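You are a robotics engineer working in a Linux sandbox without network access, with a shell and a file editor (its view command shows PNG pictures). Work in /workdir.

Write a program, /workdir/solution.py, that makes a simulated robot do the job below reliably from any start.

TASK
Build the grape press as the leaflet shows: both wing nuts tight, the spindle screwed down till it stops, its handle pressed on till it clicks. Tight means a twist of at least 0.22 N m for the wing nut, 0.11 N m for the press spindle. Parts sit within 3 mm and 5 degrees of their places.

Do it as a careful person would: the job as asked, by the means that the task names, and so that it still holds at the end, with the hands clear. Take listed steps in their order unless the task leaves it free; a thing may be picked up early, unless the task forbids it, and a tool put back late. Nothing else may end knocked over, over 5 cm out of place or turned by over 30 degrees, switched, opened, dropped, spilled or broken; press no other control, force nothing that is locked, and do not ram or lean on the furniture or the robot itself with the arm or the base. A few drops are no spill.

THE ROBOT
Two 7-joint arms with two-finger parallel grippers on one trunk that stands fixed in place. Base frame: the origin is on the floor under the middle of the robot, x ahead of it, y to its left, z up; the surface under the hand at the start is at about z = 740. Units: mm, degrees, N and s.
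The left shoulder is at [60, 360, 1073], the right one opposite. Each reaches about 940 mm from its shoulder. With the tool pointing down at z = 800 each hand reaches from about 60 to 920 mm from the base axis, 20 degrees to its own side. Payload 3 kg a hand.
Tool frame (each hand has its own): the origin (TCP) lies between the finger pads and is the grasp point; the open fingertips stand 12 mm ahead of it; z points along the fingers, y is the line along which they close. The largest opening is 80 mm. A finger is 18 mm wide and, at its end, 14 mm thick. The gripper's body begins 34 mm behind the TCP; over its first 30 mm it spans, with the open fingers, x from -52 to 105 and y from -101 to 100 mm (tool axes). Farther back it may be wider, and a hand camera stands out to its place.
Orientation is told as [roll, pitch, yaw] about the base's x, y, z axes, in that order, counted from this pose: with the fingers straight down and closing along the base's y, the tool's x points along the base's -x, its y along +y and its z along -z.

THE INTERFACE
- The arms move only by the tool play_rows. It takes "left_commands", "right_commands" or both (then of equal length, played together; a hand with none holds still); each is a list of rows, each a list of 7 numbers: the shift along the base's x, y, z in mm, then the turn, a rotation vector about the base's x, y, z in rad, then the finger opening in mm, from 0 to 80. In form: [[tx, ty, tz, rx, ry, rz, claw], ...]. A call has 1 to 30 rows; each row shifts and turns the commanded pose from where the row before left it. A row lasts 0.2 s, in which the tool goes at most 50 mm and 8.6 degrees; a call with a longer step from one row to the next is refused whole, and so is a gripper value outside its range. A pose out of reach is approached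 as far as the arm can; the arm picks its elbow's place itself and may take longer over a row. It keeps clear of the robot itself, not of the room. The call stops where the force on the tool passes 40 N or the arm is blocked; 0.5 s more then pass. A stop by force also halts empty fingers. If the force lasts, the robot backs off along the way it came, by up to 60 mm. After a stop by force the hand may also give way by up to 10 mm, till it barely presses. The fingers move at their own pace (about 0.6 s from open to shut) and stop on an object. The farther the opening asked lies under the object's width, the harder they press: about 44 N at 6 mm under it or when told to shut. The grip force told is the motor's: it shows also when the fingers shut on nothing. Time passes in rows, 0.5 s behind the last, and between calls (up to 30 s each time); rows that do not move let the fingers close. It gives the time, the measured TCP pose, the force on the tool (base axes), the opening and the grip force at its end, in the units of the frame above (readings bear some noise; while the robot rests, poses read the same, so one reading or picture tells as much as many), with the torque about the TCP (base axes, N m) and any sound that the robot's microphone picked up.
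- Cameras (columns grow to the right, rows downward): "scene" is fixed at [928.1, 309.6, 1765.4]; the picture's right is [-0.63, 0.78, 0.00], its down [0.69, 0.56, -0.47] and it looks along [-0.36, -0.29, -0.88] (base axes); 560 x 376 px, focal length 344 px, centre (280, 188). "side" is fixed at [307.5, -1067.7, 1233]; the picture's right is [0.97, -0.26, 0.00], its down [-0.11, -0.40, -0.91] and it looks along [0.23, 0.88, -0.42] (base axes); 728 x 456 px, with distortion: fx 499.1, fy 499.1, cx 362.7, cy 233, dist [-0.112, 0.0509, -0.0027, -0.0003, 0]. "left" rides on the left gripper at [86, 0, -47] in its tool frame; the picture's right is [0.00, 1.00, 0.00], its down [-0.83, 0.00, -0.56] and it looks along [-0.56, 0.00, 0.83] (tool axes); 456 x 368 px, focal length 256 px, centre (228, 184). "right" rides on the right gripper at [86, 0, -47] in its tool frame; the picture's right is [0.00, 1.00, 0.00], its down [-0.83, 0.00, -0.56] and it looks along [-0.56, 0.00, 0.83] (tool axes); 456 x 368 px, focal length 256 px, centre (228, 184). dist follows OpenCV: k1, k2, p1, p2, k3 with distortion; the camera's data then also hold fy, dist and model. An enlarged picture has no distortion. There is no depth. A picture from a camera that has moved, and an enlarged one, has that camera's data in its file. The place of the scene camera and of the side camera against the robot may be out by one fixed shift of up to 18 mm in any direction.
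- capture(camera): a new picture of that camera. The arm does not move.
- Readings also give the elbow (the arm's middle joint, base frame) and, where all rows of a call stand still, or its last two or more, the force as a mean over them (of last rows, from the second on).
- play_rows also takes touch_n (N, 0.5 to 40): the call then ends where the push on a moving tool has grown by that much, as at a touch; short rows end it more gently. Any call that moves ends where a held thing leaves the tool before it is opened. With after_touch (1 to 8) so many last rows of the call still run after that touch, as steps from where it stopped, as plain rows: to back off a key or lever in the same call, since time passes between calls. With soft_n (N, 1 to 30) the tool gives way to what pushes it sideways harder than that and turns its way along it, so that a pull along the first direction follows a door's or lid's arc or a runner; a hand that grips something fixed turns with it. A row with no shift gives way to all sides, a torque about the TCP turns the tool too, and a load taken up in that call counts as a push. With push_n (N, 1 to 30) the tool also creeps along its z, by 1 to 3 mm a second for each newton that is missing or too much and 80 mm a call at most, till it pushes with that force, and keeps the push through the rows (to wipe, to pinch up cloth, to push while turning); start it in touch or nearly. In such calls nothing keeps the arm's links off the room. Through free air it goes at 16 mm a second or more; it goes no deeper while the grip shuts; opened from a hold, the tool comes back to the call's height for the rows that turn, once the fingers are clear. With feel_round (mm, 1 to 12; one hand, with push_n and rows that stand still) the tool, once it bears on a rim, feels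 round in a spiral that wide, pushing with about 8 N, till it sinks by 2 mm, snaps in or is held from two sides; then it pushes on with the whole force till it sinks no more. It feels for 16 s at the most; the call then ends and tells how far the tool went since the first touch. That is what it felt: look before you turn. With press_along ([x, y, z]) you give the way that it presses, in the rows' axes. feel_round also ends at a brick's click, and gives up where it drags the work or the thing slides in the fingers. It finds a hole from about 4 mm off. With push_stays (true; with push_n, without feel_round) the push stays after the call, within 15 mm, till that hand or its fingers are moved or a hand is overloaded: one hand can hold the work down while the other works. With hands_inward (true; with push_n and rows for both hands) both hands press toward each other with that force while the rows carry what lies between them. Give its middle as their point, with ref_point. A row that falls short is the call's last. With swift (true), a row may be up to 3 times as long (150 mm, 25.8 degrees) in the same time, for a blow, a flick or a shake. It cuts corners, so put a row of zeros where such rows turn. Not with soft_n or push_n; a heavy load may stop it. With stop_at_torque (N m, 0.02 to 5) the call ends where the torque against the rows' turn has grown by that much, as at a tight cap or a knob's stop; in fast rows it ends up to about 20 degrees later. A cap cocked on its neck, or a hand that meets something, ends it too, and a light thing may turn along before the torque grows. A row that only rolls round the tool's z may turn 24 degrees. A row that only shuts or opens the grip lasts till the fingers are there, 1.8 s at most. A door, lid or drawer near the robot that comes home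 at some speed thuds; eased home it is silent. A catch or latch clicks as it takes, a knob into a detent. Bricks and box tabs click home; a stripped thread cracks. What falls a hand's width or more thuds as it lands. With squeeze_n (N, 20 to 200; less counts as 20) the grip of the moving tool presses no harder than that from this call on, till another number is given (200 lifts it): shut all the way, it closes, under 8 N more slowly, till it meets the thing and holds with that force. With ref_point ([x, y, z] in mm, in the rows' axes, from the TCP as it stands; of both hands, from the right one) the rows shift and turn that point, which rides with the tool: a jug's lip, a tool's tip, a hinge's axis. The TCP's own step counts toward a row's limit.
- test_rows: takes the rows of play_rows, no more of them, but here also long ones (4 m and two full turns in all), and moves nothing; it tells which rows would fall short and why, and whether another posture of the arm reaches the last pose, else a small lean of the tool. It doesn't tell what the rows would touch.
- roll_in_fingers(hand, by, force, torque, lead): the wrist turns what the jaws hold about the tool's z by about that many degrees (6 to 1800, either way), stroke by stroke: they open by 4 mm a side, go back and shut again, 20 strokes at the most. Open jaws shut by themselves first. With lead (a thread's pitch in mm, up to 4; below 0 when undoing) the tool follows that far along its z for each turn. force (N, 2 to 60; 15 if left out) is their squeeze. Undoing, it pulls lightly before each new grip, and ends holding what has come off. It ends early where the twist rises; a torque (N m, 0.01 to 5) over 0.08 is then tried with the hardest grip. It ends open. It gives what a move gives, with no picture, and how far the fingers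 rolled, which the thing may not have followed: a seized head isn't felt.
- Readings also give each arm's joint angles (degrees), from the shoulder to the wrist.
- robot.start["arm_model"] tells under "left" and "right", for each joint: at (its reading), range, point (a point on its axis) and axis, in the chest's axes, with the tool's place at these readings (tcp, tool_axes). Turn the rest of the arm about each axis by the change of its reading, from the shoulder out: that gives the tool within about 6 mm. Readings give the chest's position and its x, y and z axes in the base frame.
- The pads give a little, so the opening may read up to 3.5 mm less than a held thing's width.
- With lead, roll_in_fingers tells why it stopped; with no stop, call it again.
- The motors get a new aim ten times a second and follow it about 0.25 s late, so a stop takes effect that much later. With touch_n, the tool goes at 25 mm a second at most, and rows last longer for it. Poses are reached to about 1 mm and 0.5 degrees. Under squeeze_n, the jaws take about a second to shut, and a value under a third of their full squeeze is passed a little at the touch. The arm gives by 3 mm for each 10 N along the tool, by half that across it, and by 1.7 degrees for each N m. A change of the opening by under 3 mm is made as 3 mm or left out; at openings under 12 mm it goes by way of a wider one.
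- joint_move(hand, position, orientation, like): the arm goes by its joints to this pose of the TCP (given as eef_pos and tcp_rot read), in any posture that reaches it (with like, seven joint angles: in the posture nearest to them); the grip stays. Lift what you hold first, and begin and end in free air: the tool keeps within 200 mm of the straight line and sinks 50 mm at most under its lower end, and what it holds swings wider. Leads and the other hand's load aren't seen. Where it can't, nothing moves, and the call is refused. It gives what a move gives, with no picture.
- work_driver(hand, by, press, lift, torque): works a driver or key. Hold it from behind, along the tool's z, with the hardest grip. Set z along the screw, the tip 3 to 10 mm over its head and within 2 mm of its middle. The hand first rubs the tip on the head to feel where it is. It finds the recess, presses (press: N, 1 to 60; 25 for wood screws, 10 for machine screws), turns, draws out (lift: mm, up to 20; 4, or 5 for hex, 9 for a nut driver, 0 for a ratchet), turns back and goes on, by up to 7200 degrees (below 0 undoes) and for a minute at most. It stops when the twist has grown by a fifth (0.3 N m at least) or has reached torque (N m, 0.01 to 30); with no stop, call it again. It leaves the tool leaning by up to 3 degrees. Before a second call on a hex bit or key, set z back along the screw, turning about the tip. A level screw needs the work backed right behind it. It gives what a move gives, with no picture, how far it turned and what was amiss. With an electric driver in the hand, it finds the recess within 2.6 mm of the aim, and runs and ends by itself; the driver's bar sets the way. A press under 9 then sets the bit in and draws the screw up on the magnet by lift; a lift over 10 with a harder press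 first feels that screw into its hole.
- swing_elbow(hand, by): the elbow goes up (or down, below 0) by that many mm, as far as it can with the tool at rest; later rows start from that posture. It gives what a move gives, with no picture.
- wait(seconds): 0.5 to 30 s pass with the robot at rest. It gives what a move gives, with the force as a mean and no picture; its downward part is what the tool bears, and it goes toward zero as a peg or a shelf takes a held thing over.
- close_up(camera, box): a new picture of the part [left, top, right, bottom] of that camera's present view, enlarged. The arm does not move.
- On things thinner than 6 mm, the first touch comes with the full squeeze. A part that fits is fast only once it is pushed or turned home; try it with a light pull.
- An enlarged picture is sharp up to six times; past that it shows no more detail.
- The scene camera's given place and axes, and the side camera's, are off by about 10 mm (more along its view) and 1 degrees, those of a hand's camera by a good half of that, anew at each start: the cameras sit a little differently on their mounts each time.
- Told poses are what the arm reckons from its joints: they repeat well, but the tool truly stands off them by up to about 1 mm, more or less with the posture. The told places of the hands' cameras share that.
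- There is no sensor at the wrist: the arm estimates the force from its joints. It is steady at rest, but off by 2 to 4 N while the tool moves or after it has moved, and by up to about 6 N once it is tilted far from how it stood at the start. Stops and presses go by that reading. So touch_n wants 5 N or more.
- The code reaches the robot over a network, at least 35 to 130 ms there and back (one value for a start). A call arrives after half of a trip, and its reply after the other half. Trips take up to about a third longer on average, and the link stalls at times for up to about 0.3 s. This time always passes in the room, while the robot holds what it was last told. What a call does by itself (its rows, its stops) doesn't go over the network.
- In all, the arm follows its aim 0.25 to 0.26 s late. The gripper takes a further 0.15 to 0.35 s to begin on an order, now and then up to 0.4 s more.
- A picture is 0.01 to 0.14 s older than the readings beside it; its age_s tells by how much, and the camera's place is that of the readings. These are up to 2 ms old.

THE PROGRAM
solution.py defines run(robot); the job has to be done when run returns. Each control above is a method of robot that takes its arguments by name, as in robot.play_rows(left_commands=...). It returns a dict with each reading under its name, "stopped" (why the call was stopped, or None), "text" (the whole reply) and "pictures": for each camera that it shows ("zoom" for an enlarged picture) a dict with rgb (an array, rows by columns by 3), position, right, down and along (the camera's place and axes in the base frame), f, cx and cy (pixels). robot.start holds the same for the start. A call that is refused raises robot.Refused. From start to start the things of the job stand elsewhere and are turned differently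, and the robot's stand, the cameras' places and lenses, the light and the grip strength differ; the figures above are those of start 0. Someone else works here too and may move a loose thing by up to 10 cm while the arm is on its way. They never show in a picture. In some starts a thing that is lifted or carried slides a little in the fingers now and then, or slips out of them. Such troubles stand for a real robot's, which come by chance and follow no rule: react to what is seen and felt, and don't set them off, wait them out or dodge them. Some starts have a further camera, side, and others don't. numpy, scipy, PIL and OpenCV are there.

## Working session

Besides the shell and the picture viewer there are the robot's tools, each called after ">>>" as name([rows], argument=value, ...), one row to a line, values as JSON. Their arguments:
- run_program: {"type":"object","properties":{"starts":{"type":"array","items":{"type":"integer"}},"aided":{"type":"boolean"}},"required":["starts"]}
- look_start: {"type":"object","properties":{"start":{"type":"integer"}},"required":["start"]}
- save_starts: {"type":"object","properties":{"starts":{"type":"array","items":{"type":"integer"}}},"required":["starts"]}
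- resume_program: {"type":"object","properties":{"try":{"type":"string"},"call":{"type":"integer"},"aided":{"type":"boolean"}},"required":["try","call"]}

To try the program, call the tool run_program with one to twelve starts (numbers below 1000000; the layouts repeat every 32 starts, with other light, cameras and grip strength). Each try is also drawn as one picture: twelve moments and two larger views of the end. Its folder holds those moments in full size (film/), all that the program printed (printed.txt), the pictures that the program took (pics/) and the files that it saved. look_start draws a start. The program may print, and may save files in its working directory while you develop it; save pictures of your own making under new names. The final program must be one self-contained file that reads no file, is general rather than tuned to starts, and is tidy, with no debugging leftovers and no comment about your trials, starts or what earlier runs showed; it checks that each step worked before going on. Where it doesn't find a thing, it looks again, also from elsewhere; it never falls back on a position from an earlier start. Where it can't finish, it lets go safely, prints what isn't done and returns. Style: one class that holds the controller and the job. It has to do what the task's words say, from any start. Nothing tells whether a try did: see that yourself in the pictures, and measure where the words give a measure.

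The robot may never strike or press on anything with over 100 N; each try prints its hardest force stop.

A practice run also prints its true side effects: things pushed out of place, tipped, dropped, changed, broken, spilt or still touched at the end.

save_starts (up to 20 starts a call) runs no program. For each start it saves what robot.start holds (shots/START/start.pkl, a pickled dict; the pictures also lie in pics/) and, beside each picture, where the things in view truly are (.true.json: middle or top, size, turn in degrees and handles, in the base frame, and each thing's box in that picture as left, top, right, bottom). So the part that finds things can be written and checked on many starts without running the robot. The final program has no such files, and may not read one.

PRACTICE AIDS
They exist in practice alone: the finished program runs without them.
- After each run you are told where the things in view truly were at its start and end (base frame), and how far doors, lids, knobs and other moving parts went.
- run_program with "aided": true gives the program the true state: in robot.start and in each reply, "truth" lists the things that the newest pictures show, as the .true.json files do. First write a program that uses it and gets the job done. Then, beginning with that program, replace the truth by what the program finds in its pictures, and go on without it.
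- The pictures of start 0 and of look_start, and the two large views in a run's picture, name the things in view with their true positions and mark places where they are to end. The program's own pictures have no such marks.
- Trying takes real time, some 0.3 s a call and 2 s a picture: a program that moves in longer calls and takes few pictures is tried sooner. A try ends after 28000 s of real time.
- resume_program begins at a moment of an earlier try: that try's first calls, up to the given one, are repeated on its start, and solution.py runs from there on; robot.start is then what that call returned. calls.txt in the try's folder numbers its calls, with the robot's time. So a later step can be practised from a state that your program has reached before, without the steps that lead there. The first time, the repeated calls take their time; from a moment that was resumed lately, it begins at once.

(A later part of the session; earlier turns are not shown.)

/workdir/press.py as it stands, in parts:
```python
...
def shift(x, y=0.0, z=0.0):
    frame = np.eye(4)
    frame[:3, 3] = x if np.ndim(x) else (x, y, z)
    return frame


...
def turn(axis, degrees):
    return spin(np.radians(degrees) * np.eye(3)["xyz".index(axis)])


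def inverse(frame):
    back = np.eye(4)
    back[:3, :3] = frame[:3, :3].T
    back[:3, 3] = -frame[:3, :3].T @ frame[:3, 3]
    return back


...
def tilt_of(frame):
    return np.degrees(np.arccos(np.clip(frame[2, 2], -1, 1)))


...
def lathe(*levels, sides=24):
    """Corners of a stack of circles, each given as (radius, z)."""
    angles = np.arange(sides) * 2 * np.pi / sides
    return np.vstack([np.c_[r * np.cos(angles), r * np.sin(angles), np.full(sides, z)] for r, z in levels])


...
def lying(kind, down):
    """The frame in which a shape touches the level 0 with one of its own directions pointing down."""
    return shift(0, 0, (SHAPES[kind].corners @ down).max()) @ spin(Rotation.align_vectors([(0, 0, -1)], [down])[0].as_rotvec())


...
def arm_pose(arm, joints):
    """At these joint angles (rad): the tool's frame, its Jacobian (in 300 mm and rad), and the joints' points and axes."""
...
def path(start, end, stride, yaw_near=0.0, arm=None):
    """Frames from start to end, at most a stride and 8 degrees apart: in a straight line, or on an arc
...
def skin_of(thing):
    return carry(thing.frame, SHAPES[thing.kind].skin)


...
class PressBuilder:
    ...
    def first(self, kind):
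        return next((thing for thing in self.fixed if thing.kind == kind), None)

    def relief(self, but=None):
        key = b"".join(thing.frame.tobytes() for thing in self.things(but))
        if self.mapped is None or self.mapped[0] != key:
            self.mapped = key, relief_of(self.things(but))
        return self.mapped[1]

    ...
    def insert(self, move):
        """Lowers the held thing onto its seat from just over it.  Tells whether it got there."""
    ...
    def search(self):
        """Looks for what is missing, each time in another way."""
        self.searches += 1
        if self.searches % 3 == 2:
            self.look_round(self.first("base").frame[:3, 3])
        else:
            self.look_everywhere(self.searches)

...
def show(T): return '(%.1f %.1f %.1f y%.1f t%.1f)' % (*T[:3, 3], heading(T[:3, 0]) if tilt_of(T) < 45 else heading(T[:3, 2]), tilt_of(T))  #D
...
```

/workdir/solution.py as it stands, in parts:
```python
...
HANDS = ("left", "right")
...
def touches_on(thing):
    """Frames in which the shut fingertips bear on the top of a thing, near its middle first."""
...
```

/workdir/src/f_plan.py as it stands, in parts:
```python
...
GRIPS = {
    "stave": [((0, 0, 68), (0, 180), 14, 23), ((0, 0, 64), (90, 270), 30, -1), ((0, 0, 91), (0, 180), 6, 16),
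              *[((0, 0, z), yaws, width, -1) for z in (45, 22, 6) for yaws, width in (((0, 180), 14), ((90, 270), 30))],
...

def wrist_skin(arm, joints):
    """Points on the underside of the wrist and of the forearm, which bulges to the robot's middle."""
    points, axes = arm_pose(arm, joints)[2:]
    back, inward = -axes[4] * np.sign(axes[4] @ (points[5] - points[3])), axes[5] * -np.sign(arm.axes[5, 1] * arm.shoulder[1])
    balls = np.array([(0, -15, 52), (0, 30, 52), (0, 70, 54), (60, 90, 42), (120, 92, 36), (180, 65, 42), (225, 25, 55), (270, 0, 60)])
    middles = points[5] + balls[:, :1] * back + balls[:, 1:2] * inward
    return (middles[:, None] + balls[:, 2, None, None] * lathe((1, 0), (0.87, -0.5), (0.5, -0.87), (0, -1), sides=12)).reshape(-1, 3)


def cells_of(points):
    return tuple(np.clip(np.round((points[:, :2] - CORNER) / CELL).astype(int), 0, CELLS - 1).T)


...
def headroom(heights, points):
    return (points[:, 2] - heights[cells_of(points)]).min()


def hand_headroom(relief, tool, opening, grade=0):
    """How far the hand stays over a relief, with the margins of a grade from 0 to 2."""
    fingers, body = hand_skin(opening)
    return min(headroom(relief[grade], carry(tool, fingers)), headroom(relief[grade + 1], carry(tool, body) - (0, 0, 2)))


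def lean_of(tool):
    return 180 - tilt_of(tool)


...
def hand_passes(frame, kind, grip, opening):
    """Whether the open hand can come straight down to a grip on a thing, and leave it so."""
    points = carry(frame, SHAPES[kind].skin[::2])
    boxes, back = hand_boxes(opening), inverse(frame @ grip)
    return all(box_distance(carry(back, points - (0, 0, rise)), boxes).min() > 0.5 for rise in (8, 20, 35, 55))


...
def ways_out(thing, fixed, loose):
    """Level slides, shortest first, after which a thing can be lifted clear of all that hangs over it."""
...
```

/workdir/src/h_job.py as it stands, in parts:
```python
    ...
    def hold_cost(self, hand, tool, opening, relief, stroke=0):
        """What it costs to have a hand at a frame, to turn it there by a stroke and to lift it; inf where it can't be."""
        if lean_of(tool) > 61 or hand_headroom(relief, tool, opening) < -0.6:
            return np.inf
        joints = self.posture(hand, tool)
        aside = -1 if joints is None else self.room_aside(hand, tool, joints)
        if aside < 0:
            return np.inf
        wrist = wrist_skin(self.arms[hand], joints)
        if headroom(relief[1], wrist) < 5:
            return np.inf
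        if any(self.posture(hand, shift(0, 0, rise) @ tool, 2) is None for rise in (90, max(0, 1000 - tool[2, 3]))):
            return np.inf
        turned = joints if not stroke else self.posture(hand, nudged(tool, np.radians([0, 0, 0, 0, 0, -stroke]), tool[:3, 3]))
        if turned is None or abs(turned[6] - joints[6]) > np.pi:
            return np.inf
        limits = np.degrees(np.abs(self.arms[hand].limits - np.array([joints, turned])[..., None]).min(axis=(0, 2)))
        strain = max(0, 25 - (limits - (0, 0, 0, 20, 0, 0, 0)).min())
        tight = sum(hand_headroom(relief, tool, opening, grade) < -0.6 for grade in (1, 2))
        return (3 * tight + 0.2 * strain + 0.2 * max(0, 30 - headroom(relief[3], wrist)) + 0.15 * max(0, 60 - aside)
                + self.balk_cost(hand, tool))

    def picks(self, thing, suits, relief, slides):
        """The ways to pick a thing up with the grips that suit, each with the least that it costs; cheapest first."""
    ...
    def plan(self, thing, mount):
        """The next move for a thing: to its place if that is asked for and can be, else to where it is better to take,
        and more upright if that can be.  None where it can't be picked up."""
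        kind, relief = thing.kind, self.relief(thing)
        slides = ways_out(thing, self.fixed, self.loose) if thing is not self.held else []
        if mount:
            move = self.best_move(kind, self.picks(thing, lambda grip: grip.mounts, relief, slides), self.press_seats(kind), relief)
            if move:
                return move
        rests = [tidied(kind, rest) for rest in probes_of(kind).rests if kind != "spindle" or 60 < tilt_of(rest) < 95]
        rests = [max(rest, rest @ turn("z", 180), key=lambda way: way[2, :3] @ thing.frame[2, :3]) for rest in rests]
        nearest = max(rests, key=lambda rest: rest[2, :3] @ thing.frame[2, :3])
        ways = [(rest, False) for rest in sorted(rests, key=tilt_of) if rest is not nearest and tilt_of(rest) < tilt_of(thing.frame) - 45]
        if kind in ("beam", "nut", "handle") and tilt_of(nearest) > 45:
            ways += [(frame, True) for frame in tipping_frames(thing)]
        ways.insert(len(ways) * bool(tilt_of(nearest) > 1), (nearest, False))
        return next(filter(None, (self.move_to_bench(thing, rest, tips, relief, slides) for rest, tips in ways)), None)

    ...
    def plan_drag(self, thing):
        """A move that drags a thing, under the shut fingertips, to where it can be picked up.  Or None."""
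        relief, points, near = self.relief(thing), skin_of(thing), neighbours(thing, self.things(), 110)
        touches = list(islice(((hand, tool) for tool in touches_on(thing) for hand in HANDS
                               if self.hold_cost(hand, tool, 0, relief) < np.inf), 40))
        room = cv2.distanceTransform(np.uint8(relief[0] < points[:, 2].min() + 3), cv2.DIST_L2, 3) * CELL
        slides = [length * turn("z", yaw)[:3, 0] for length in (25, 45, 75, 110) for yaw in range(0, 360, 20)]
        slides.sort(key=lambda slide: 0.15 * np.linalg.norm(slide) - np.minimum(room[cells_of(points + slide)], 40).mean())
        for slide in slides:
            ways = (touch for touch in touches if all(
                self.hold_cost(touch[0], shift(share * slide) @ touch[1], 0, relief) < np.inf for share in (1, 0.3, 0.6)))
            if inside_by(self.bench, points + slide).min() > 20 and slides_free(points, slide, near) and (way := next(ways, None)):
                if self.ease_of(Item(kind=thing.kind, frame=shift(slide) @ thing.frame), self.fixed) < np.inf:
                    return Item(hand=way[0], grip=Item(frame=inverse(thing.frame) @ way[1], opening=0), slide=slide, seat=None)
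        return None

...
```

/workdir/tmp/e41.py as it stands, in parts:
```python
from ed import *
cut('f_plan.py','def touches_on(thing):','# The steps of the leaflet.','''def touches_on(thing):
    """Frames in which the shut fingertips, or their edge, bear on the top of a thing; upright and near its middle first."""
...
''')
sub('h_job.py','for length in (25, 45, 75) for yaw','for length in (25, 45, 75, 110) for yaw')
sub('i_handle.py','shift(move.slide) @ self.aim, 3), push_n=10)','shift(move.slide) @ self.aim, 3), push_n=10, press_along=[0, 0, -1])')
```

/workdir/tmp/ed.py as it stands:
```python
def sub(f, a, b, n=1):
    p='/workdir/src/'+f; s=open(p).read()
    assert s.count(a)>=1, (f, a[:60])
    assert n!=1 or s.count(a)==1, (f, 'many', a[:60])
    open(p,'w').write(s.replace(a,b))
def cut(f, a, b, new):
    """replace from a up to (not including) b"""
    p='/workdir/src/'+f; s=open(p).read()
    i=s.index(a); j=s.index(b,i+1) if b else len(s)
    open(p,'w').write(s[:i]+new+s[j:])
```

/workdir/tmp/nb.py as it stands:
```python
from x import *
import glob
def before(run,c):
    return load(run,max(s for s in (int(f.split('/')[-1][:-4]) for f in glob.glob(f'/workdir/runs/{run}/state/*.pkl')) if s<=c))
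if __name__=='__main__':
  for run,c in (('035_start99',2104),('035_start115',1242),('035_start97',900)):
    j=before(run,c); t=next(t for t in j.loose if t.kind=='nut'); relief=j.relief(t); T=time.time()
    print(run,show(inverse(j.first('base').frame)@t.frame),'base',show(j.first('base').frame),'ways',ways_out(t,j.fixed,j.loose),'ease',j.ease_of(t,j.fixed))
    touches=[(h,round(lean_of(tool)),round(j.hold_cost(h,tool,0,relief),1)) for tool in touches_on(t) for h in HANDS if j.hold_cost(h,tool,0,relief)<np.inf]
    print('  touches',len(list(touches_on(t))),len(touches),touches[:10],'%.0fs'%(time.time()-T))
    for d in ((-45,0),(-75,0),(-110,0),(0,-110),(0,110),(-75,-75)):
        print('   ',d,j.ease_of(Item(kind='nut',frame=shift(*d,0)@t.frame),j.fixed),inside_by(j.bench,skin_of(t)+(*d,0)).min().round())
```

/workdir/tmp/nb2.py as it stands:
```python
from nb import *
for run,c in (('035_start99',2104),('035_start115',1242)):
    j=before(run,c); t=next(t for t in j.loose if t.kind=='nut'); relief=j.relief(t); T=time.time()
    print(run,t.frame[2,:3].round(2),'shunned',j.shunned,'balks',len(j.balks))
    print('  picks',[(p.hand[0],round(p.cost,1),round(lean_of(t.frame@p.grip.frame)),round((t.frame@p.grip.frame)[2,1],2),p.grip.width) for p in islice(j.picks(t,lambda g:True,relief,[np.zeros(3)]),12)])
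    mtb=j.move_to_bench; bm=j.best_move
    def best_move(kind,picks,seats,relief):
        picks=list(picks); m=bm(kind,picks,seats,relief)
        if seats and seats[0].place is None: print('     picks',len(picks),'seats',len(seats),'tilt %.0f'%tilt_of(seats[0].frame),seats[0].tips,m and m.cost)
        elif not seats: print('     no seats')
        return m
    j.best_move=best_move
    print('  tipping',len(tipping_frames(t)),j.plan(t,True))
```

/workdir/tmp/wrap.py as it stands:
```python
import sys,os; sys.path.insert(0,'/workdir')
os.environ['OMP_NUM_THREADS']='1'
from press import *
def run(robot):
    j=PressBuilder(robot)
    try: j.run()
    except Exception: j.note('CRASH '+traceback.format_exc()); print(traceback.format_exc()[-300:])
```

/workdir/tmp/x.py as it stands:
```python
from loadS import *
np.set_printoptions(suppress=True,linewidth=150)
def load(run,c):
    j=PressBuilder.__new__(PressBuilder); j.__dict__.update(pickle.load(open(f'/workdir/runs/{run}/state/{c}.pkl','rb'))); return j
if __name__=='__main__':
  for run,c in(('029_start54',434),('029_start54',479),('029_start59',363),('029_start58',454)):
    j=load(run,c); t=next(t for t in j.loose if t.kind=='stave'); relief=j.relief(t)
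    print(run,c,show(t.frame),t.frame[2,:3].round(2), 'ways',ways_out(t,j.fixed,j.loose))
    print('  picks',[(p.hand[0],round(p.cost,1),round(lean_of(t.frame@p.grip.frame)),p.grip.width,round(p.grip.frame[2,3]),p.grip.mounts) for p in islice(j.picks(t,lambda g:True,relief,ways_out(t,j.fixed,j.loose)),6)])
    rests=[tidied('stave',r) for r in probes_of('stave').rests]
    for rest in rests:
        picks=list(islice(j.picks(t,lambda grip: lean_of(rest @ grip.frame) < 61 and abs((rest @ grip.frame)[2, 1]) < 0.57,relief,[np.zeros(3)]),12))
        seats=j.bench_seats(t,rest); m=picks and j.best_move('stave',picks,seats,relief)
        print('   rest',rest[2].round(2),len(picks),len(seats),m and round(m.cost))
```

```bash
cd /workdir/tmp; export OMP_NUM_THREADS=1; python - <<'E'
from ed import *
cut('f_plan.py','def wrist_skin','def cells_of','''def wrist_skin(arm, joints):
    """Points on the wrist, a drum that reaches toward the robot's middle, and on the underside of the forearm."""
    points, axes = arm_pose(arm, joints)[2:]
    back, inward = -axes[4] * np.sign(axes[4] @ (points[5] - points[3])), axes[5] * -np.sign(arm.axes[5, 1] * arm.shoulder[1])
    drum = lathe((20, -63), (40, -48), *[(56, along) for along in range(-25, 110, 18)], (47, 122), (25, 126), sides=20)
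    balls = np.array([(60, 90, 42), (120, 92, 36), (180, 65, 42), (225, 25, 55), (270, 0, 60)])
    middles = balls[:, :1] * back + balls[:, 1:2] * inward
    forearm = middles[:, None] + balls[:, 2, None, None] * lathe((1, 0), (0.87, -0.5), (0.5, -0.87), (0, -1), sides=12)
    return points[5] + np.vstack([drum @ [back, np.cross(inward, back), inward], *forearm])


''')
sub('h_job.py','if headroom(relief[1], wrist) < 5:','if headroom(relief[2], wrist) < 10:')
sub('f_plan.py','((0, 0, 91), (0, 180), 6, 16)','((0, 0, 92.5), (0, 180), 6, 16)')
sub('h_job.py','''        rests = [max(rest, rest @ turn("z", 180), key=lambda way: way[2, :3] @ thing.frame[2, :3]) for rest in rests]
''','''        rests = [max((lying(kind, rest[2, :3] * (i, j, -1)) for i in (-1, 1) for j in (-1, 1)),
                     key=lambda way: way[2, :3] @ thing.frame[2, :3]) for rest in rests]
''')
E
cd ..; python -c "import dev"; grep -n "def lying" -A14 src/*.py; grep -n "def probes_of" -A30 src/*.py; cat tmp/rests.py tmp/beside.py
```

```text
src/d_detect.py:104:def lying(kind, down):
src/d_detect.py-105-    """The frame in which a shape touches the level 0 with one of its own directions pointing down."""
src/d_detect.py-106-    return shift(0, 0, (SHAPES[kind].corners @ down).max()) @ spin(Rotation.align_vectors([(0, 0, -1)], [down])[0].as_rotvec())
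src/d_detect.py-107-
src/d_detect.py-108-
src/d_detect.py-109-@cache
src/d_detect.py-110-def probes_of(kind):
src/d_detect.py-111-    """Points in a shape and in a shell round it, its centre, and the normals of the sides and the frames that it can rest in."""
src/d_detect.py-112-    body, dice = SHAPES[kind], np.random.default_rng(0)
src/d_detect.py-113-    width = np.clip(body.radius / 6, 7, 30)
src/d_detect.py-114-    points = dice.uniform(body.corners.min(0) - width, body.corners.max(0) + width, (12000, 3))
src/d_detect.py-115-    depth = np.concatenate([depth_in(body, part) for part in np.array_split(points, 12)])
src/d_detect.py-116-    inner, shell = points[depth > 0], points[(depth > -width) & (depth < -0.4 * width)]
src/d_detect.py-117-    planes = np.unique(np.round(ConvexHull(body.corners).equations, 4) + 0.0, axis=0)
src/d_detect.py-118-    heights = -(planes[:, :3] @ inner.mean(0) + planes[:, 3])
src/d_detect.py:110:def probes_of(kind):
src/d_detect.py-111-    """Points in a shape and in a shell round it, its centre, and the normals of the sides and the frames that it can rest in."""
src/d_detect.py-112-    body, dice = SHAPES[kind], np.random.default_rng(0)
src/d_detect.py-113-    width = np.clip(body.radius / 6, 7, 30)
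src/d_detect.py-114-    points = dice.uniform(body.corners.min(0) - width, body.corners.max(0) + width, (12000, 3))
src/d_detect.py-115-    depth = np.concatenate([depth_in(body, part) for part in np.array_split(points, 12)])
src/d_detect.py-116-    inner, shell = points[depth > 0], points[(depth > -width) & (depth < -0.4 * width)]
src/d_detect.py-117-    planes = np.unique(np.round(ConvexHull(body.corners).equations, 4) + 0.0, axis=0)
src/d_detect.py-118-    heights = -(planes[:, :3] @ inner.mean(0) + planes[:, 3])
src/d_detect.py-119-    feet = inner.mean(0) + planes[:, :3] * heights[:, None]
src/d_detect.py-120-    soles, rests = planes[(feet @ planes[:, :3].T + planes[:, 3]).max(axis=1) < 0.03], {}
src/d_detect.py-121-    for plane in soles:
src/d_detect.py-122-        rest = lying(kind, plane[:3])
src/d_detect.py-123-        height = carry(rest, body.corners)[:, 2].max()
src/d_detect.py-124-        if height < 100 or kind == "beam":
src/d_detect.py-125-            rests.setdefault((round(tilt_of(rest) / 8), round(height / 2)), rest)
src/d_detect.py-126-    return Item(inner=inner[:70], shell=shell[:90], centre=inner.mean(0), soles=soles[:, :3],
src/d_detect.py-127-                rests=[np.eye(4)] if kind in FIXTURES else list(rests.values()))
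src/d_detect.py-128-
src/d_detect.py-129-
src/d_detect.py-130-def search_grid(grid, kind, seeds, rest):
src/d_detect.py-131-    """Up to three unlike frames of a shape through some seeds that fill the grid well, with their scores.
src/d_detect.py-132-    With a rest, the shape lies so on the bench; without, anyhow."""
src/d_detect.py-133-    body, probes, dice = SHAPES[kind], probes_of(kind), np.random.default_rng(1)
src/d_detect.py-134-    if rest is None:
src/d_detect.py-135-        turns = Rotation.from_quat(dice.normal(size=(1200, 4)))
src/d_detect.py-136-    else:
src/d_detect.py-137-        turns = Rotation.from_euler("z", dice.uniform(0, 2 * np.pi, 1200 if kind in FIXTURES else 400)) * Rotation.from_matrix(rest[:3, :3])
src/d_detect.py-138-    places = dice.choice(seeds, len(turns)) - turns.apply(dice.choice(probes.inner, len(turns)) - body.middle)
src/d_detect.py-139-    if rest is not None:
src/d_detect.py-140-        places[:, 2] = BENCH_Z + carry(rest, body.middle)[2]
"""rests.py KIND... : can the planner mount a part from each of its rests?"""
from x import *
import glob
def state_due(run,kind):
    for f in sorted(glob.glob(f'/workdir/runs/{run}/state/*.pkl'),key=lambda f:-int(f.split('/')[-1][:-4])):
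        j=load(run,f.split('/')[-1][:-4])
        if j.due()==kind and not j.held: return j
def chain(j,kind,n=6):
    out=[]
    for _ in range(n):
        o=j.next_move(kind)
        if not o: return out+['NONE']
        thing,m=o; j.hand=m.hand; thing.moves+=1
        if m.seat is None: out.append('DRAG'); thing.frame=shift(m.slide)@thing.frame; thing.shut_in=None; continue
        out.append('%s w%d %d/%d c%d>t%d'%(m.hand[0],m.grip.width,lean_of(thing.frame@m.grip.frame),lean_of(m.goal@m.grip.frame),m.cost,tilt_of(m.goal)))
        if m.seat.tips:
            e=lying(kind,roll_out(kind,-m.goal[2,:3])); out[-1]+=' drop%d TIP>t%d'%(carry(m.goal,SHAPES[kind].corners)[:,2].min()-BENCH_Z+.01,tilt_of(e)); m.goal=shift(*m.goal[:2,3],BENCH_Z)@turn('z',33)@min((r@turn('z',a) for r in probes_of(kind).rests for a in (0,180)),key=lambda r:-r[2,:3]@e[2,:3])
        if m.seat.place is not None: return out+['OK']
        thing.frame=tidied(thing.kind,m.goal); thing.resting=True; thing.shut_in=False
    return out+['LOOP']
if __name__=='__main__':
  for kind in sys.argv[1:]:
    for rest in probes_of(kind).rests:
        h=np.ptp(carry(rest,SHAPES[kind].corners)[:,2])
        print(kind,'rest z-row',rest[2,:3].round(2),'tilt %.0f height %.0f'%(tilt_of(rest),h),flush=True)
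        for (x,y,yaw) in ((480,-300,20),(700,-330,140))[:int(os.environ.get('N',2))]:
            j=state_due('030_start64',kind); t=next(t for t in j.loose if t.kind==kind); j.loose=[t]; j.fixed=[f for f in j.fixed if f.kind not in('stand',)]
            t.frame=tidied(kind,shift(x,y,BENCH_Z)@turn('z',yaw)@rest); t.resting=True; t.shut_in=None; T=time.time()
            print('     ',chain(j,kind),'%.0fs'%(time.time()-T),flush=True)
"""beside.py N KIND... : can the planner mount a part that has fallen beside the press?"""
from rests import *
import copy
def sample(j,kind,dice,gap=35):
    base=j.first('base'); rests=[r for r in probes_of(kind).rests if np.ptp(carry(r,SHAPES[kind].corners)[:,2])<(60 if kind!='ram' else 100)]
    low=cKDTree(skin_of(base))
    while True:
        rest=rests[dice.integers(len(rests))]
        f=shift(*(base.frame[:2,3]+dice.uniform(-1,1,2)*(200,240)),BENCH_Z)@turn('z',dice.uniform(0,360))@rest
        t=Item(kind=kind,frame=tidied(kind,f),resting=True,shut_in=None,moves=0,looks=0)
        p=skin_of(t); loc=carry(inverse(base.frame),p)
        if low.query(p)[0].min()<gap and not any(near_to(o,p,0.5).any() for o in j.fixed) and np.abs(loc[:,0]).max()>70: return t
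if __name__=='__main__':
  N=int(sys.argv[1])
  for kind in sys.argv[2:]:
    dice=np.random.default_rng(5); j0=state_due('030_start64',kind); j0.fixed=[f for f in j0.fixed if f.kind not in('stand','rack')]; j0.loose=[]; ok=0
    for k in range(N):
        j=copy.deepcopy(j0); t=sample(j,kind,dice); j.loose=[t]; T=time.time()
        mid=carry(inverse(j.first('base').frame),middle_of(t)); s='%d (%.0f %.0f) y%.0f t%.0f'%(k,*mid[:2],heading(t.frame[:,0]),tilt_of(t.frame))
        c=chain(j,kind,int(os.environ.get('D',2))); ok+='NONE' not in c
        if 'NONE' in c or 'DRAG' in c: print('  ',kind,s,c,'%.0fs'%(time.time()-T),flush=True)
    print(kind,ok,'of',N,flush=True)
```

```bash
cd /workdir/tmp; export OMP_NUM_THREADS=1; (timeout 560 python plan1.py 64 65 66 67 68 69 102 71 40 41 42 43 44 45 46 47 > p1.txt 2>&1 &) ; timeout 560 python plan1.py 48 49 50 51 52 53 54 55 56 57 58 59 60 61 62 63 > p2.txt 2>&1; cat p1.txt p2.txt | cut -c1-260
```

```text
64 3s nut> R37/37; spi R30/52
65 25s sta L7/7c15; sta> R18/60c33; spi R30/52c19; han L4/0
66 22s sta> L30/59c32; spi> R32/32; spi R45/37; han> R22/22
67 41s sleeve DRAG[4.0, 25.0, 0.0] lean 20 (9s); sta> L0/0; sle L7/7c19; spi> R1/15; spi R38/45
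68 35s spindle DRAG[23.0, 9.0, 0.0] lean 19 (7s); sle> R22/22; spi> R38/38; sta> L7/7; spi R30/52; han R0/0c15
69 2s nut> R14/58; nut R20/7; spi R30/52
102 69s sta L0/0(15s); sta R7/7c16; sta> R22/22; ram L14/14s44; sle L15/14; bea> L22/22c34; nut L7/7c19; spi> L18/16; spi L30/52
71 47s sle> L30/30; ram> L0/0; sta> L7/7; sta> L30/59; spi R30/52
40 39s sta> L29/30s8; sle L22/22c17; spi R30/52
41 31s sle> R0/0; spi R53/29
42 35s beam DRAG[-23.0, 9.0, 0.0] lean 0 (7s); sta L15/15s8; sta> R37/52c33; bea> R15/15s8; spi L30/52
43 32s sta> L37/52; sta> L30/59; sle L52/52c29s8; spi R30/52
44 34s sta> L15/15; sta> L37/52; ram L7/7s8; spi> R1/14; spi L30/52
45 38s sta> L0/0; spi> R0/0; spi R30/52
46 29s sta L0/0s8; sta> L13/7; sta> L37/52; nut> R29/29; spi R38/45c17; han R1/0
47 44s sta> L0/0; sle L0/0(14s); sle L30/30; bea L7/7s16
48 22s sta R15/15s8; sle R22/22; spi> R0/0; spi L30/52; han R1/0
49 55s sta> R22/22; sta> R29/29; sta> L22/22c43; sta> R30/59; nut R7/7c18; spi> R0/0; spi L30/52; han> R22/22
50 35s nut> L14/15; sta L7/7c15; spi> R19/0; spi L30/52
51 63s sta> L0/0; sta> L29/30; sta> R22/22; spi> L10/14; spi R30/52
52 28s nut> L0/0s8; spi R30/52c15; han R2/0
53 29s sta L7/7c15; sta L7/7c15; sle R37/37c18; spi> R0/0; spi R38/45
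54 44s sle> R0/0; nut DRAG[-23.0, -9.0, 0.0] lean 50 (5s); sta> L0/0; sta> L30/59; ram L7/7s16; spi> R13/6; nut> R37/37; spi R30/52
55 23s sta L22/22; sta L0/0c15; sta L15/15c28; nut> L22/22; spi R38/45
56 55s sta R0/0(19s); sle> R0/0; sta L0/0c15; sta R15/15c15; sta R7/7c15; sta> R7/7; nut L7/7c17; nut> L37/37; spi> R0/0; spi R30/52
57 26s nut> R14/14; sta R22/22; sta L14/15; spi> R0/0; sle R22/22c17; nut> L15/15; spi R30/52
58 48s sta> L0/0; sta> R14/15c30; sta> R37/52; spi> R2/0; sle L0/0(15s); spi R30/52; han> R22/22s8
59 29s sta R22/22; sta> L14/14; sta> L7/7; sta> L30/59; sle L22/22c16; spi R53/29c15; han R3/0
60 34s spi> L1/14; spi R30/52
61 36s sta> L30/30; ram L0/0s8; sle L2/0; nut> R7/7; spi> R6/6; spi R30/52
62 32s sle> L7/7; sta L15/15c15; hoo L7/7s8; spi> R6/6; spi L30/52
```

```bash
cd /workdir/tmp; export OMP_NUM_THREADS=1; cat loadS.py; cmp ../solution.py solution_033.py && echo "solution.py = 033"; mkdir -p old033 && cat src_bak_033/*.py > old033/press.py && sed 's#/workdir'"'"')#/workdir/tmp/old033'"'"')#' loadS.py > old033/loadS.py && cp plan1.py old033/ && cat old033/loadS.py; ls -d ../runs/*_start6[4-9] ../runs/*_start54 | tr '\n' ' '
```

```text
import sys; sys.path.insert(0,'/workdir')
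from dev import *
from press import *
import time,json
def truth(n):
    T={}
    for c in('scene','left','right','side'):
        f=f'/workdir/shots/{n}/pics/000_{c}.true.json'
        if os.path.exists(f):
            for t in json.load(open(f))['things']: T[tuple(t['centre'])]=t
    names={'oak stave':'stave','wooden ram':'ram','iron hoop':'hoop','spacer sleeve':'sleeve','oak crossbeam':'beam','wing nut':'nut','press spindle':'spindle','cross handle':'handle'}
    return [Item(kind=names[t['name']],centre=np.array(t['centre']),yaw=t['yaw'],tilt=t['tilt']) for t in T.values()]
def prep(n):
    f=f'/workdir/data/prep{n}.pkl'
    if os.path.exists(f): return pickle.load(open(f,'rb'))
    S=pickle.load(open(f'/workdir/data/survey{n}.pkl','rb')); out=[]; base={}
    for h in HANDS:
        C=[v for c in S['calib'] for v in c if v.hand==h]; W=[s for s in S['stops'] if s[0].hand==h]
        tint=bench_tint([dict(rgb=v[0].rgb) for v in W])
        W=[mosaic(s[0],s[1:]) for s in W]
        for v in C+W: v.bench[1:]=tint; v.screens=[(FINGERS[s],v.tool@shift(0,s*v.gap/2,0)) for s in(-1,1)]
        r=calibrate(C+W,shift(*S['B'][:2],740)); base[h]=r.frame
        print(n,h,show(r.frame),'%.2f'%r.score)
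        out+=W+C[::2]
    pickle.dump((out,base),open(f,'wb'))
    return out,base
solution.py = 033
import sys; sys.path.insert(0,'/workdir/tmp/old033')
from dev import *
from press import *
import time,json
def truth(n):
    T={}
    for c in('scene','left','right','side'):
        f=f'/workdir/shots/{n}/pics/000_{c}.true.json'
        if os.path.exists(f):
            for t in json.load(open(f))['things']: T[tuple(t['centre'])]=t
    names={'oak stave':'stave','wooden ram':'ram','iron hoop':'hoop','spacer sleeve':'sleeve','oak crossbeam':'beam','wing nut':'nut','press spindle':'spindle','cross handle':'handle'}
    return [Item(kind=names[t['name']],centre=np.array(t['centre']),yaw=t['yaw'],tilt=t['tilt']) for t in T.values()]
def prep(n):
    f=f'/workdir/data/prep{n}.pkl'
    if os.path.exists(f): return pickle.load(open(f,'rb'))
    S=pickle.load(open(f'/workdir/data/survey{n}.pkl','rb')); out=[]; base={}
    for h in HANDS:
        C=[v for c in S['calib'] for v in c if v.hand==h]; W=[s for s in S['stops'] if s[0].hand==h]
        tint=bench_tint([dict(rgb=v[0].rgb) for v in W])
        W=[mosaic(s[0],s[1:]) for s in W]
        for v in C+W: v.bench[1:]=tint; v.screens=[(FINGERS[s],v.tool@shift(0,s*v.gap/2,0)) for s in(-1,1)]
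        r=calibrate(C+W,shift(*S['B'][:2],740)); base[h]=r.frame
        print(n,h,show(r.frame),'%.2f'%r.score)
        out+=W+C[::2]
    pickle.dump((out,base),open(f,'wb'))
    return out,base
../runs/029_start54 ../runs/030_start64 ../runs/030_start65 ../runs/030_start66 ../runs/030_start67 ../runs/030_start68 ../runs/030_start69 ../runs/031_start69 ../runs/032_start64 
```

```bash
cd /workdir/tmp/old033; export OMP_NUM_THREADS=1; echo "" > dev.py; (timeout 500 python plan1.py 54 67 66 68 > a.txt 2>&1 &); cd ..; timeout 500 python plan1.py 63 > p2b.txt 2>&1; timeout 300 python nb2.py 2>&1 | cut -c1-230 | tail -24; cat p2b.txt; sleep 20; cat old033/a.txt | cut -c1-260
```

```text
035_start99 [ 0.13 -0.98 -0.12] shunned [] balks 0
  picks [('r', np.float64(18.2), 15, np.float64(0.01), 38), ('r', np.float64(18.2), 15, np.float64(-0.01), 38), ('r', np.float64(19.2), 23, np.float64(0.01), 38), ('r', np.float64(19.2), 23, np.float64(-0.01), 38), ('r', np.float6
     picks 12 seats 120 tilt 97 False 62.66694216843325
  tipping 45 namespace(hand='right', grip=namespace(frame=array([[ 0.04663738,  0.99254615, -0.11259259,  1.04901416],
       [-0.37983097,  0.12186934,  0.91699307, -8.0799851 ],
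       [ 0.92387953, -0.        ,  0.38268343, 12.95337597],
       [ 0.        ,  0.        ,  0.        ,  1.        ]]), width=38, pitch=np.float64(112.5), mounts=np.False_, cost=np.float64(10.285585976739062), opening=54), slide=array([0., 0., 0.]), least=np.float64(11.292790580724164),
       [  -0.61626463,    0.01731642,   -0.78734875, -187.84789362],
       [   0.12950269,   -0.98392044,   -0.12300255,  748.85543393],
       [   0.        ,    0.        ,    0.        ,    1.        ]]), entry=0, cost=np.float64(2.5688544748214603), onward=<functools._lru_cache_wrapper object at 0x7fe4561aaf00>, yaws=(0,), stroke=0, tips=False), goal=array([[  
       [  -0.61626463,    0.01731642,   -0.78734875, -187.84789362],
       [   0.12950269,   -0.98392044,   -0.12300255,  748.85543393],
       [   0.        ,    0.        ,    0.        ,    1.        ]]), release=47)
035_start115 [-0.25  0.96 -0.12] shunned [] balks 0
  picks [('l', np.float64(16.3), 2, np.float64(-0.03), 38), ('l', np.float64(20.0), 7, np.float64(-0.03), 38), ('l', np.float64(14.1), 8, np.float64(-0.03), 38), ('l', np.float64(16.8), 1, np.float64(0.01), 38), ('l', np.float64(2
     picks 12 seats 120 tilt 97 False None
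  tipping 45 None
63 35s sta R15/14; sta L15/15c19; sle R37/37c25; bea> L0/0c51; bea> L29/60c58; bea> L59/30; nut> R22/22; spi> R14/14; spi R30/52
54 26s sle> R0/0; nut> R45/45c59; sta> L0/0; sta> L30/59; ram L7/7s16; spi> R1/21; spi R30/52
67 36s sle> L15/15; sta> L0/0; spi> R1/15; spi L38/45
```

```bash
cd /workdir/tmp; export OMP_NUM_THREADS=1; cat old033/a.txt | cut -c1-200; cat > carve.py <<'E'
from x import *
import re,glob
rows=[]
for d in sorted(glob.glob('/workdir/runs/0[23][0-9]_start*')):
    run=d.split('/')[-1]
    if run<'028' or not os.path.exists(d+'/trace.txt') or not os.path.isdir(d+'/state'): continue
    S=sorted(int(f.split('/')[-1][:-4]) for f in glob.glob(d+'/state/*.pkl')); cur=None; best={}
    for l in open(d+'/trace.txt'):
        c=int(l.split()[0]); s=[k for k in S if k<c]
        if not s or 'play_rows' not in l: continue
        z=float(l.split('|')[1].split(']')[0].split(',')[2])
        if z>900: continue
        if cur!=s[-1]:
            cur=s[-1]; j=load(run,cur); P=np.vstack([skin_of(t) for t in j.fixed if t.kind not in('rack','stand')]); P=P[P[:,2]>850]; tree=cKDTree(P)
        hand='left' if 'left' in l.split('|')[0] else 'right'
        J=np.radians(eval(re.search(r' J(\[[^]]*\])',l)[1])); arm=j.arms[hand]; f,_,pts,axes=arm_pose(arm,J)
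        back, inward = -axes[4] * np.sign(axes[4] @ (pts[5] - pts[3])), axes[5] * -np.sign(arm.axes[5, 1] * arm.shoulder[1])
        ids=tree.query_ball_point(pts[5]+50*inward,120)
        if not ids: continue
        q=(P[ids]-pts[5])@np.array([back,np.cross(back,inward),inward]).T
        g=np.hypot(np.maximum(np.hypot(q[:,0],q[:,1])-56,0),np.maximum(np.abs(q[:,2]-45)-72,0))+np.minimum(np.hypot(q[:,0],q[:,1])-56,0)*(np.abs(q[:,2]-45)<72)
        k=g.argmin()
        if g[k]<22 and (cur not in best or g[k]<best[cur][0]): best[cur]=(round(g[k]),run,c,q[k].round().tolist(),'leant' if 'blocked' in l else '')
    rows+=best.values()
for r in sorted(rows)[:40]: print(*r)
E
timeout 550 python carve.py
```

```text
54 26s sle> R0/0; nut> R45/45c59; sta> L0/0; sta> L30/59; ram L7/7s16; spi> R1/21; spi R30/52
67 36s sle> L15/15; sta> L0/0; spi> R1/15; spi L38/45
66 19s sta> L30/59c39; spi> R32/32; spi R30/52; han> R22/22
68 25s spindle DRAG[23.0, 9.0, 0.0] lean 0 (5s); spi> R30/30c30; sta> L7/7; spi R38/45; han R0/0c15
-15 035_start109 1605 [-40.0, 10.0, 116.0] 
-11 035_start109 1420 [-42.0, 17.0, 117.0] leant
-8 035_start116 772 [13.0, -46.0, 51.0] leant
-8 035_start116 965 [-1.0, -48.0, 51.0] 
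-7 035_start116 822 [6.0, -48.0, 52.0] 
-6 030_start64 190 [-16.0, 48.0, 87.0] 
-6 030_start88 831 [-42.0, -27.0, 108.0] 
-5 035_start116 868 [4.0, -51.0, 78.0] leant
-4 030_start68 234 [-25.0, -45.0, 106.0] 
-4 035_start97 493 [-48.0, 20.0, 109.0] 
-3 035_start116 1051 [4.0, -53.0, 69.0] 
-2 035_start109 1739 [15.0, 52.0, 116.0] 
-1 030_start68 285 [-22.0, -51.0, 112.0] 
4 035_start96 807 [-45.0, -40.0, 111.0] 
5 029_start54 222 [-30.0, -5.0, 122.0] 
5 035_start116 919 [14.0, -60.0, -8.0] 
6 035_start116 565 [-50.0, -38.0, 75.0] 
6 035_start116 568 [-50.0, -38.0, 75.0] 
7 035_start109 1478 [-60.0, 8.0, 122.0] 
7 035_start96 553 [-62.0, 11.0, 113.0] 
8 035_start109 796 [-64.0, 4.0, 79.0] 
8 035_start119 203 [9.0, -63.0, 119.0] 
9 029_start55 486 [12.0, -64.0, 94.0] 
9 030_start61 491 [-63.0, -13.0, 67.0] 
9 035_start105 663 [31.0, -57.0, 106.0] 
9 035_start105 1692 [-26.0, 50.0, 126.0] 
10 035_start116 1097 [16.0, -64.0, 32.0] 
10 035_start119 652 [-48.0, -45.0, 117.0] 
11 035_start99 209 [13.0, -66.0, -19.0] 
13 029_start57 839 [-24.0, -65.0, 117.0] 
13 030_start64 547 [12.0, 63.0, 127.0] 
13 035_start116 525 [-60.0, -34.0, 87.0] 
13 035_start116 528 [-60.0, -34.0, 87.0] 
16 029_start55 172 [5.0, -72.0, 120.0] 
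16 030_start67 204 [14.0, -71.0, -6.0] 
16 035_start112 676 [-70.0, 16.0, 87.0] 
17 035_start116 759 [-61.0, -40.0, 76.0] 
17 035_start96 1147 [-22.0, -69.0, 92.0] 
18 035_start105 372 [-61.0, -28.0, 131.0] 
18 035_start119 1165 [20.0, -72.0, 66.0] 
```

```bash
cd /workdir/tmp; export OMP_NUM_THREADS=1; python - <<'E'
from ed import *
sub('f_plan.py','drum = lathe((20, -63), (40, -48), *[(56, along) for along in range(-25, 110, 18)], (47, 122), (25, 126), sides=20)','drum = lathe((20, -63), (40, -48), *[(51, along) for along in range(-25, 110, 18)], (43, 117), (22, 121), sides=20)')
sub('h_job.py','if headroom(relief[2], wrist) < 10:','if headroom(relief[2], wrist) < 5:')
E
cd ..; python -c "import dev"; cd tmp; (timeout 300 python plan1.py 54 67 68 42 > p1.txt 2>&1 &); cat > nb3.py <<'E'
from nb import *
j=before('035_start115',1242); t=next(t for t in j.loose if t.kind=='nut'); relief=j.relief(t)
print(show(inverse(j.first('base').frame)@t.frame), show(t.frame), 'ways',ways_out(t,j.fixed,j.loose))
P=list(islice(j.picks(t,lambda g:True,relief,ways_out(t,j.fixed,j.loose)),12))
print([(p.hand[0],round(float(p.cost),1),round(lean_of(t.frame@p.grip.frame)),p.grip.width,round(p.grip.frame[0,3]),round(p.grip.frame[2,3])) for p in P])
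mtb=j.move_to_bench
def m(thing,rest,tips,relief,slides):
    r=mtb(thing,rest,tips,relief,slides)
    if not tips or r: print('  rest',rest[2,:3].round(2),tips,r and r.cost)
    return r
j.move_to_bench=m
print(j.plan(t,True) is not None)
rest=lying('nut',-t.frame[2,:3])
for p in P[:3]: print(hand_passes(rest,'nut',p.grip.frame,p.grip.width+9), hand_headroom(relief,shift(500,300,740)@rest@p.grip.frame,p.grip.width+8))
E
timeout 280 python nb3.py; sleep 60; cat p1.txt
```

```text
(-148.4 -61.5 8.9 y36.1 t97.1) (338.7 -11.7 748.9 y36.1 t97.1) ways [array([0., 0., 0.])]
[('l', 16.3, 2, 38, -2, 14), ('l', 20.0, 7, 38, -2, 14), ('l', 14.1, 8, 38, -2, 13), ('l', 16.8, 1, 38, -1, 11), ('l', 22.1, 5, 38, -3, 13), ('l', 20.7, 7, 38, -2, 11), ('l', 14.8, 8, 38, -2, 11), ('r', 18.3, 2, 38, -2, 14), ('r', 21.2, 7, 38, -2, 14), ('l', 17.3, 15, 38, -2, 11), ('r', 17.0, 8, 38, -2, 13), ('r', 19.2, 1, 38, -1, 11)]
  rest [0. 0. 1.] False None
  rest [-0.13  0.98 -0.12] False None
False
True -25.75369016884906
True -23.90611283187809
True -25.856569317105937
54 39s sle> R0/0; ram> L0/0s16; nut> L52/52c59; sta> L0/0; sta> L44/45; spi> R13/6; spi R30/52
```

```bash
cd /workdir/tmp; export OMP_NUM_THREADS=1; cat p1.txt; python - <<'E'
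from ed import *
sub('h_job.py','''        ways.insert(len(ways) * bool(tilt_of(nearest) > 1), (nearest, False))
''','''        if tilt_of(nearest) < 1:
            ways.insert(0, (nearest, False))
        else:
            ways += [(nearest, False), (lying(kind, -thing.frame[2, :3]), False)]
''')
E
cd ..; python -c "import dev"; cd tmp; timeout 280 python nb3.py | tail -8
```

```text
54 39s sle> R0/0; ram> L0/0s16; nut> L52/52c59; sta> L0/0; sta> L44/45; spi> R13/6; spi R30/52
67 39s sle> L7/7; sta> L0/0; spi> R1/15; spi R38/45
68 25s spindle DRAG[23.0, 9.0, 0.0] lean 0 (5s); spi> R30/30c32; sta> L7/7; sle R22/22; spi R30/52; han R0/0c15
42 29s beam DRAG[-23.0, 9.0, 0.0] lean 0 (6s); sta L15/15s8; sta> R37/52c33; bea> R15/15s8; spi L30/52
[('l', 16.3, 2, 38, -2, 14), ('l', 20.0, 7, 38, -2, 14), ('l', 14.1, 8, 38, -2, 13), ('l', 16.8, 1, 38, -1, 11), ('l', 22.1, 5, 38, -3, 13), ('l', 20.7, 7, 38, -2, 11), ('l', 14.8, 8, 38, -2, 11), ('r', 18.3, 2, 38, -2, 14), ('r', 21.2, 7, 38, -2, 14), ('l', 17.3, 15, 38, -2, 11), ('r', 17.0, 8, 38, -2, 13), ('r', 19.2, 1, 38, -1, 11)]
  rest [0. 0. 1.] False None
  rest [-0.13  0.98 -0.12] False None
  rest [-0.25  0.96 -0.12] False 60.12625905028288
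True
True -25.75369016884906
True -23.90611283187809
True -25.856569317105937
```

```bash
cd /workdir/tmp; export OMP_NUM_THREADS=1; python - <<'E'
from ed import *
sub('h_job.py','''        touches = list(islice(((hand, tool) for tool in touches_on(thing) for hand in HANDS
                               if self.hold_cost(hand, tool, 0, relief) < np.inf), 40))
''','''        touches = ((hand, tool, self.hold_cost(hand, tool, 0, relief)) for tool in touches_on(thing) for hand in HANDS)
        touches = sorted(islice((touch for touch in touches if touch[2] < np.inf), 40), key=lambda touch: touch[2] > 14)
''')
E
cd ..; python -c "import dev"; cd tmp; (timeout 300 python plan1.py 68 > p1.txt 2>&1 &); timeout 300 python plan1.py 42; cat p1.txt; cp wrap.py ../solution.py
```

```text
42 28s beam DRAG[-23.0, 9.0, 0.0] lean 0 (6s); sta L15/15s8; sta> R37/52c33; bea> R15/15s8; spi L30/52
68 26s spindle DRAG[23.0, 9.0, 0.0] lean 0 (6s); spi> R30/30c32; sta> L7/7; sle R22/22; spi R30/52; han R0/0c15
```

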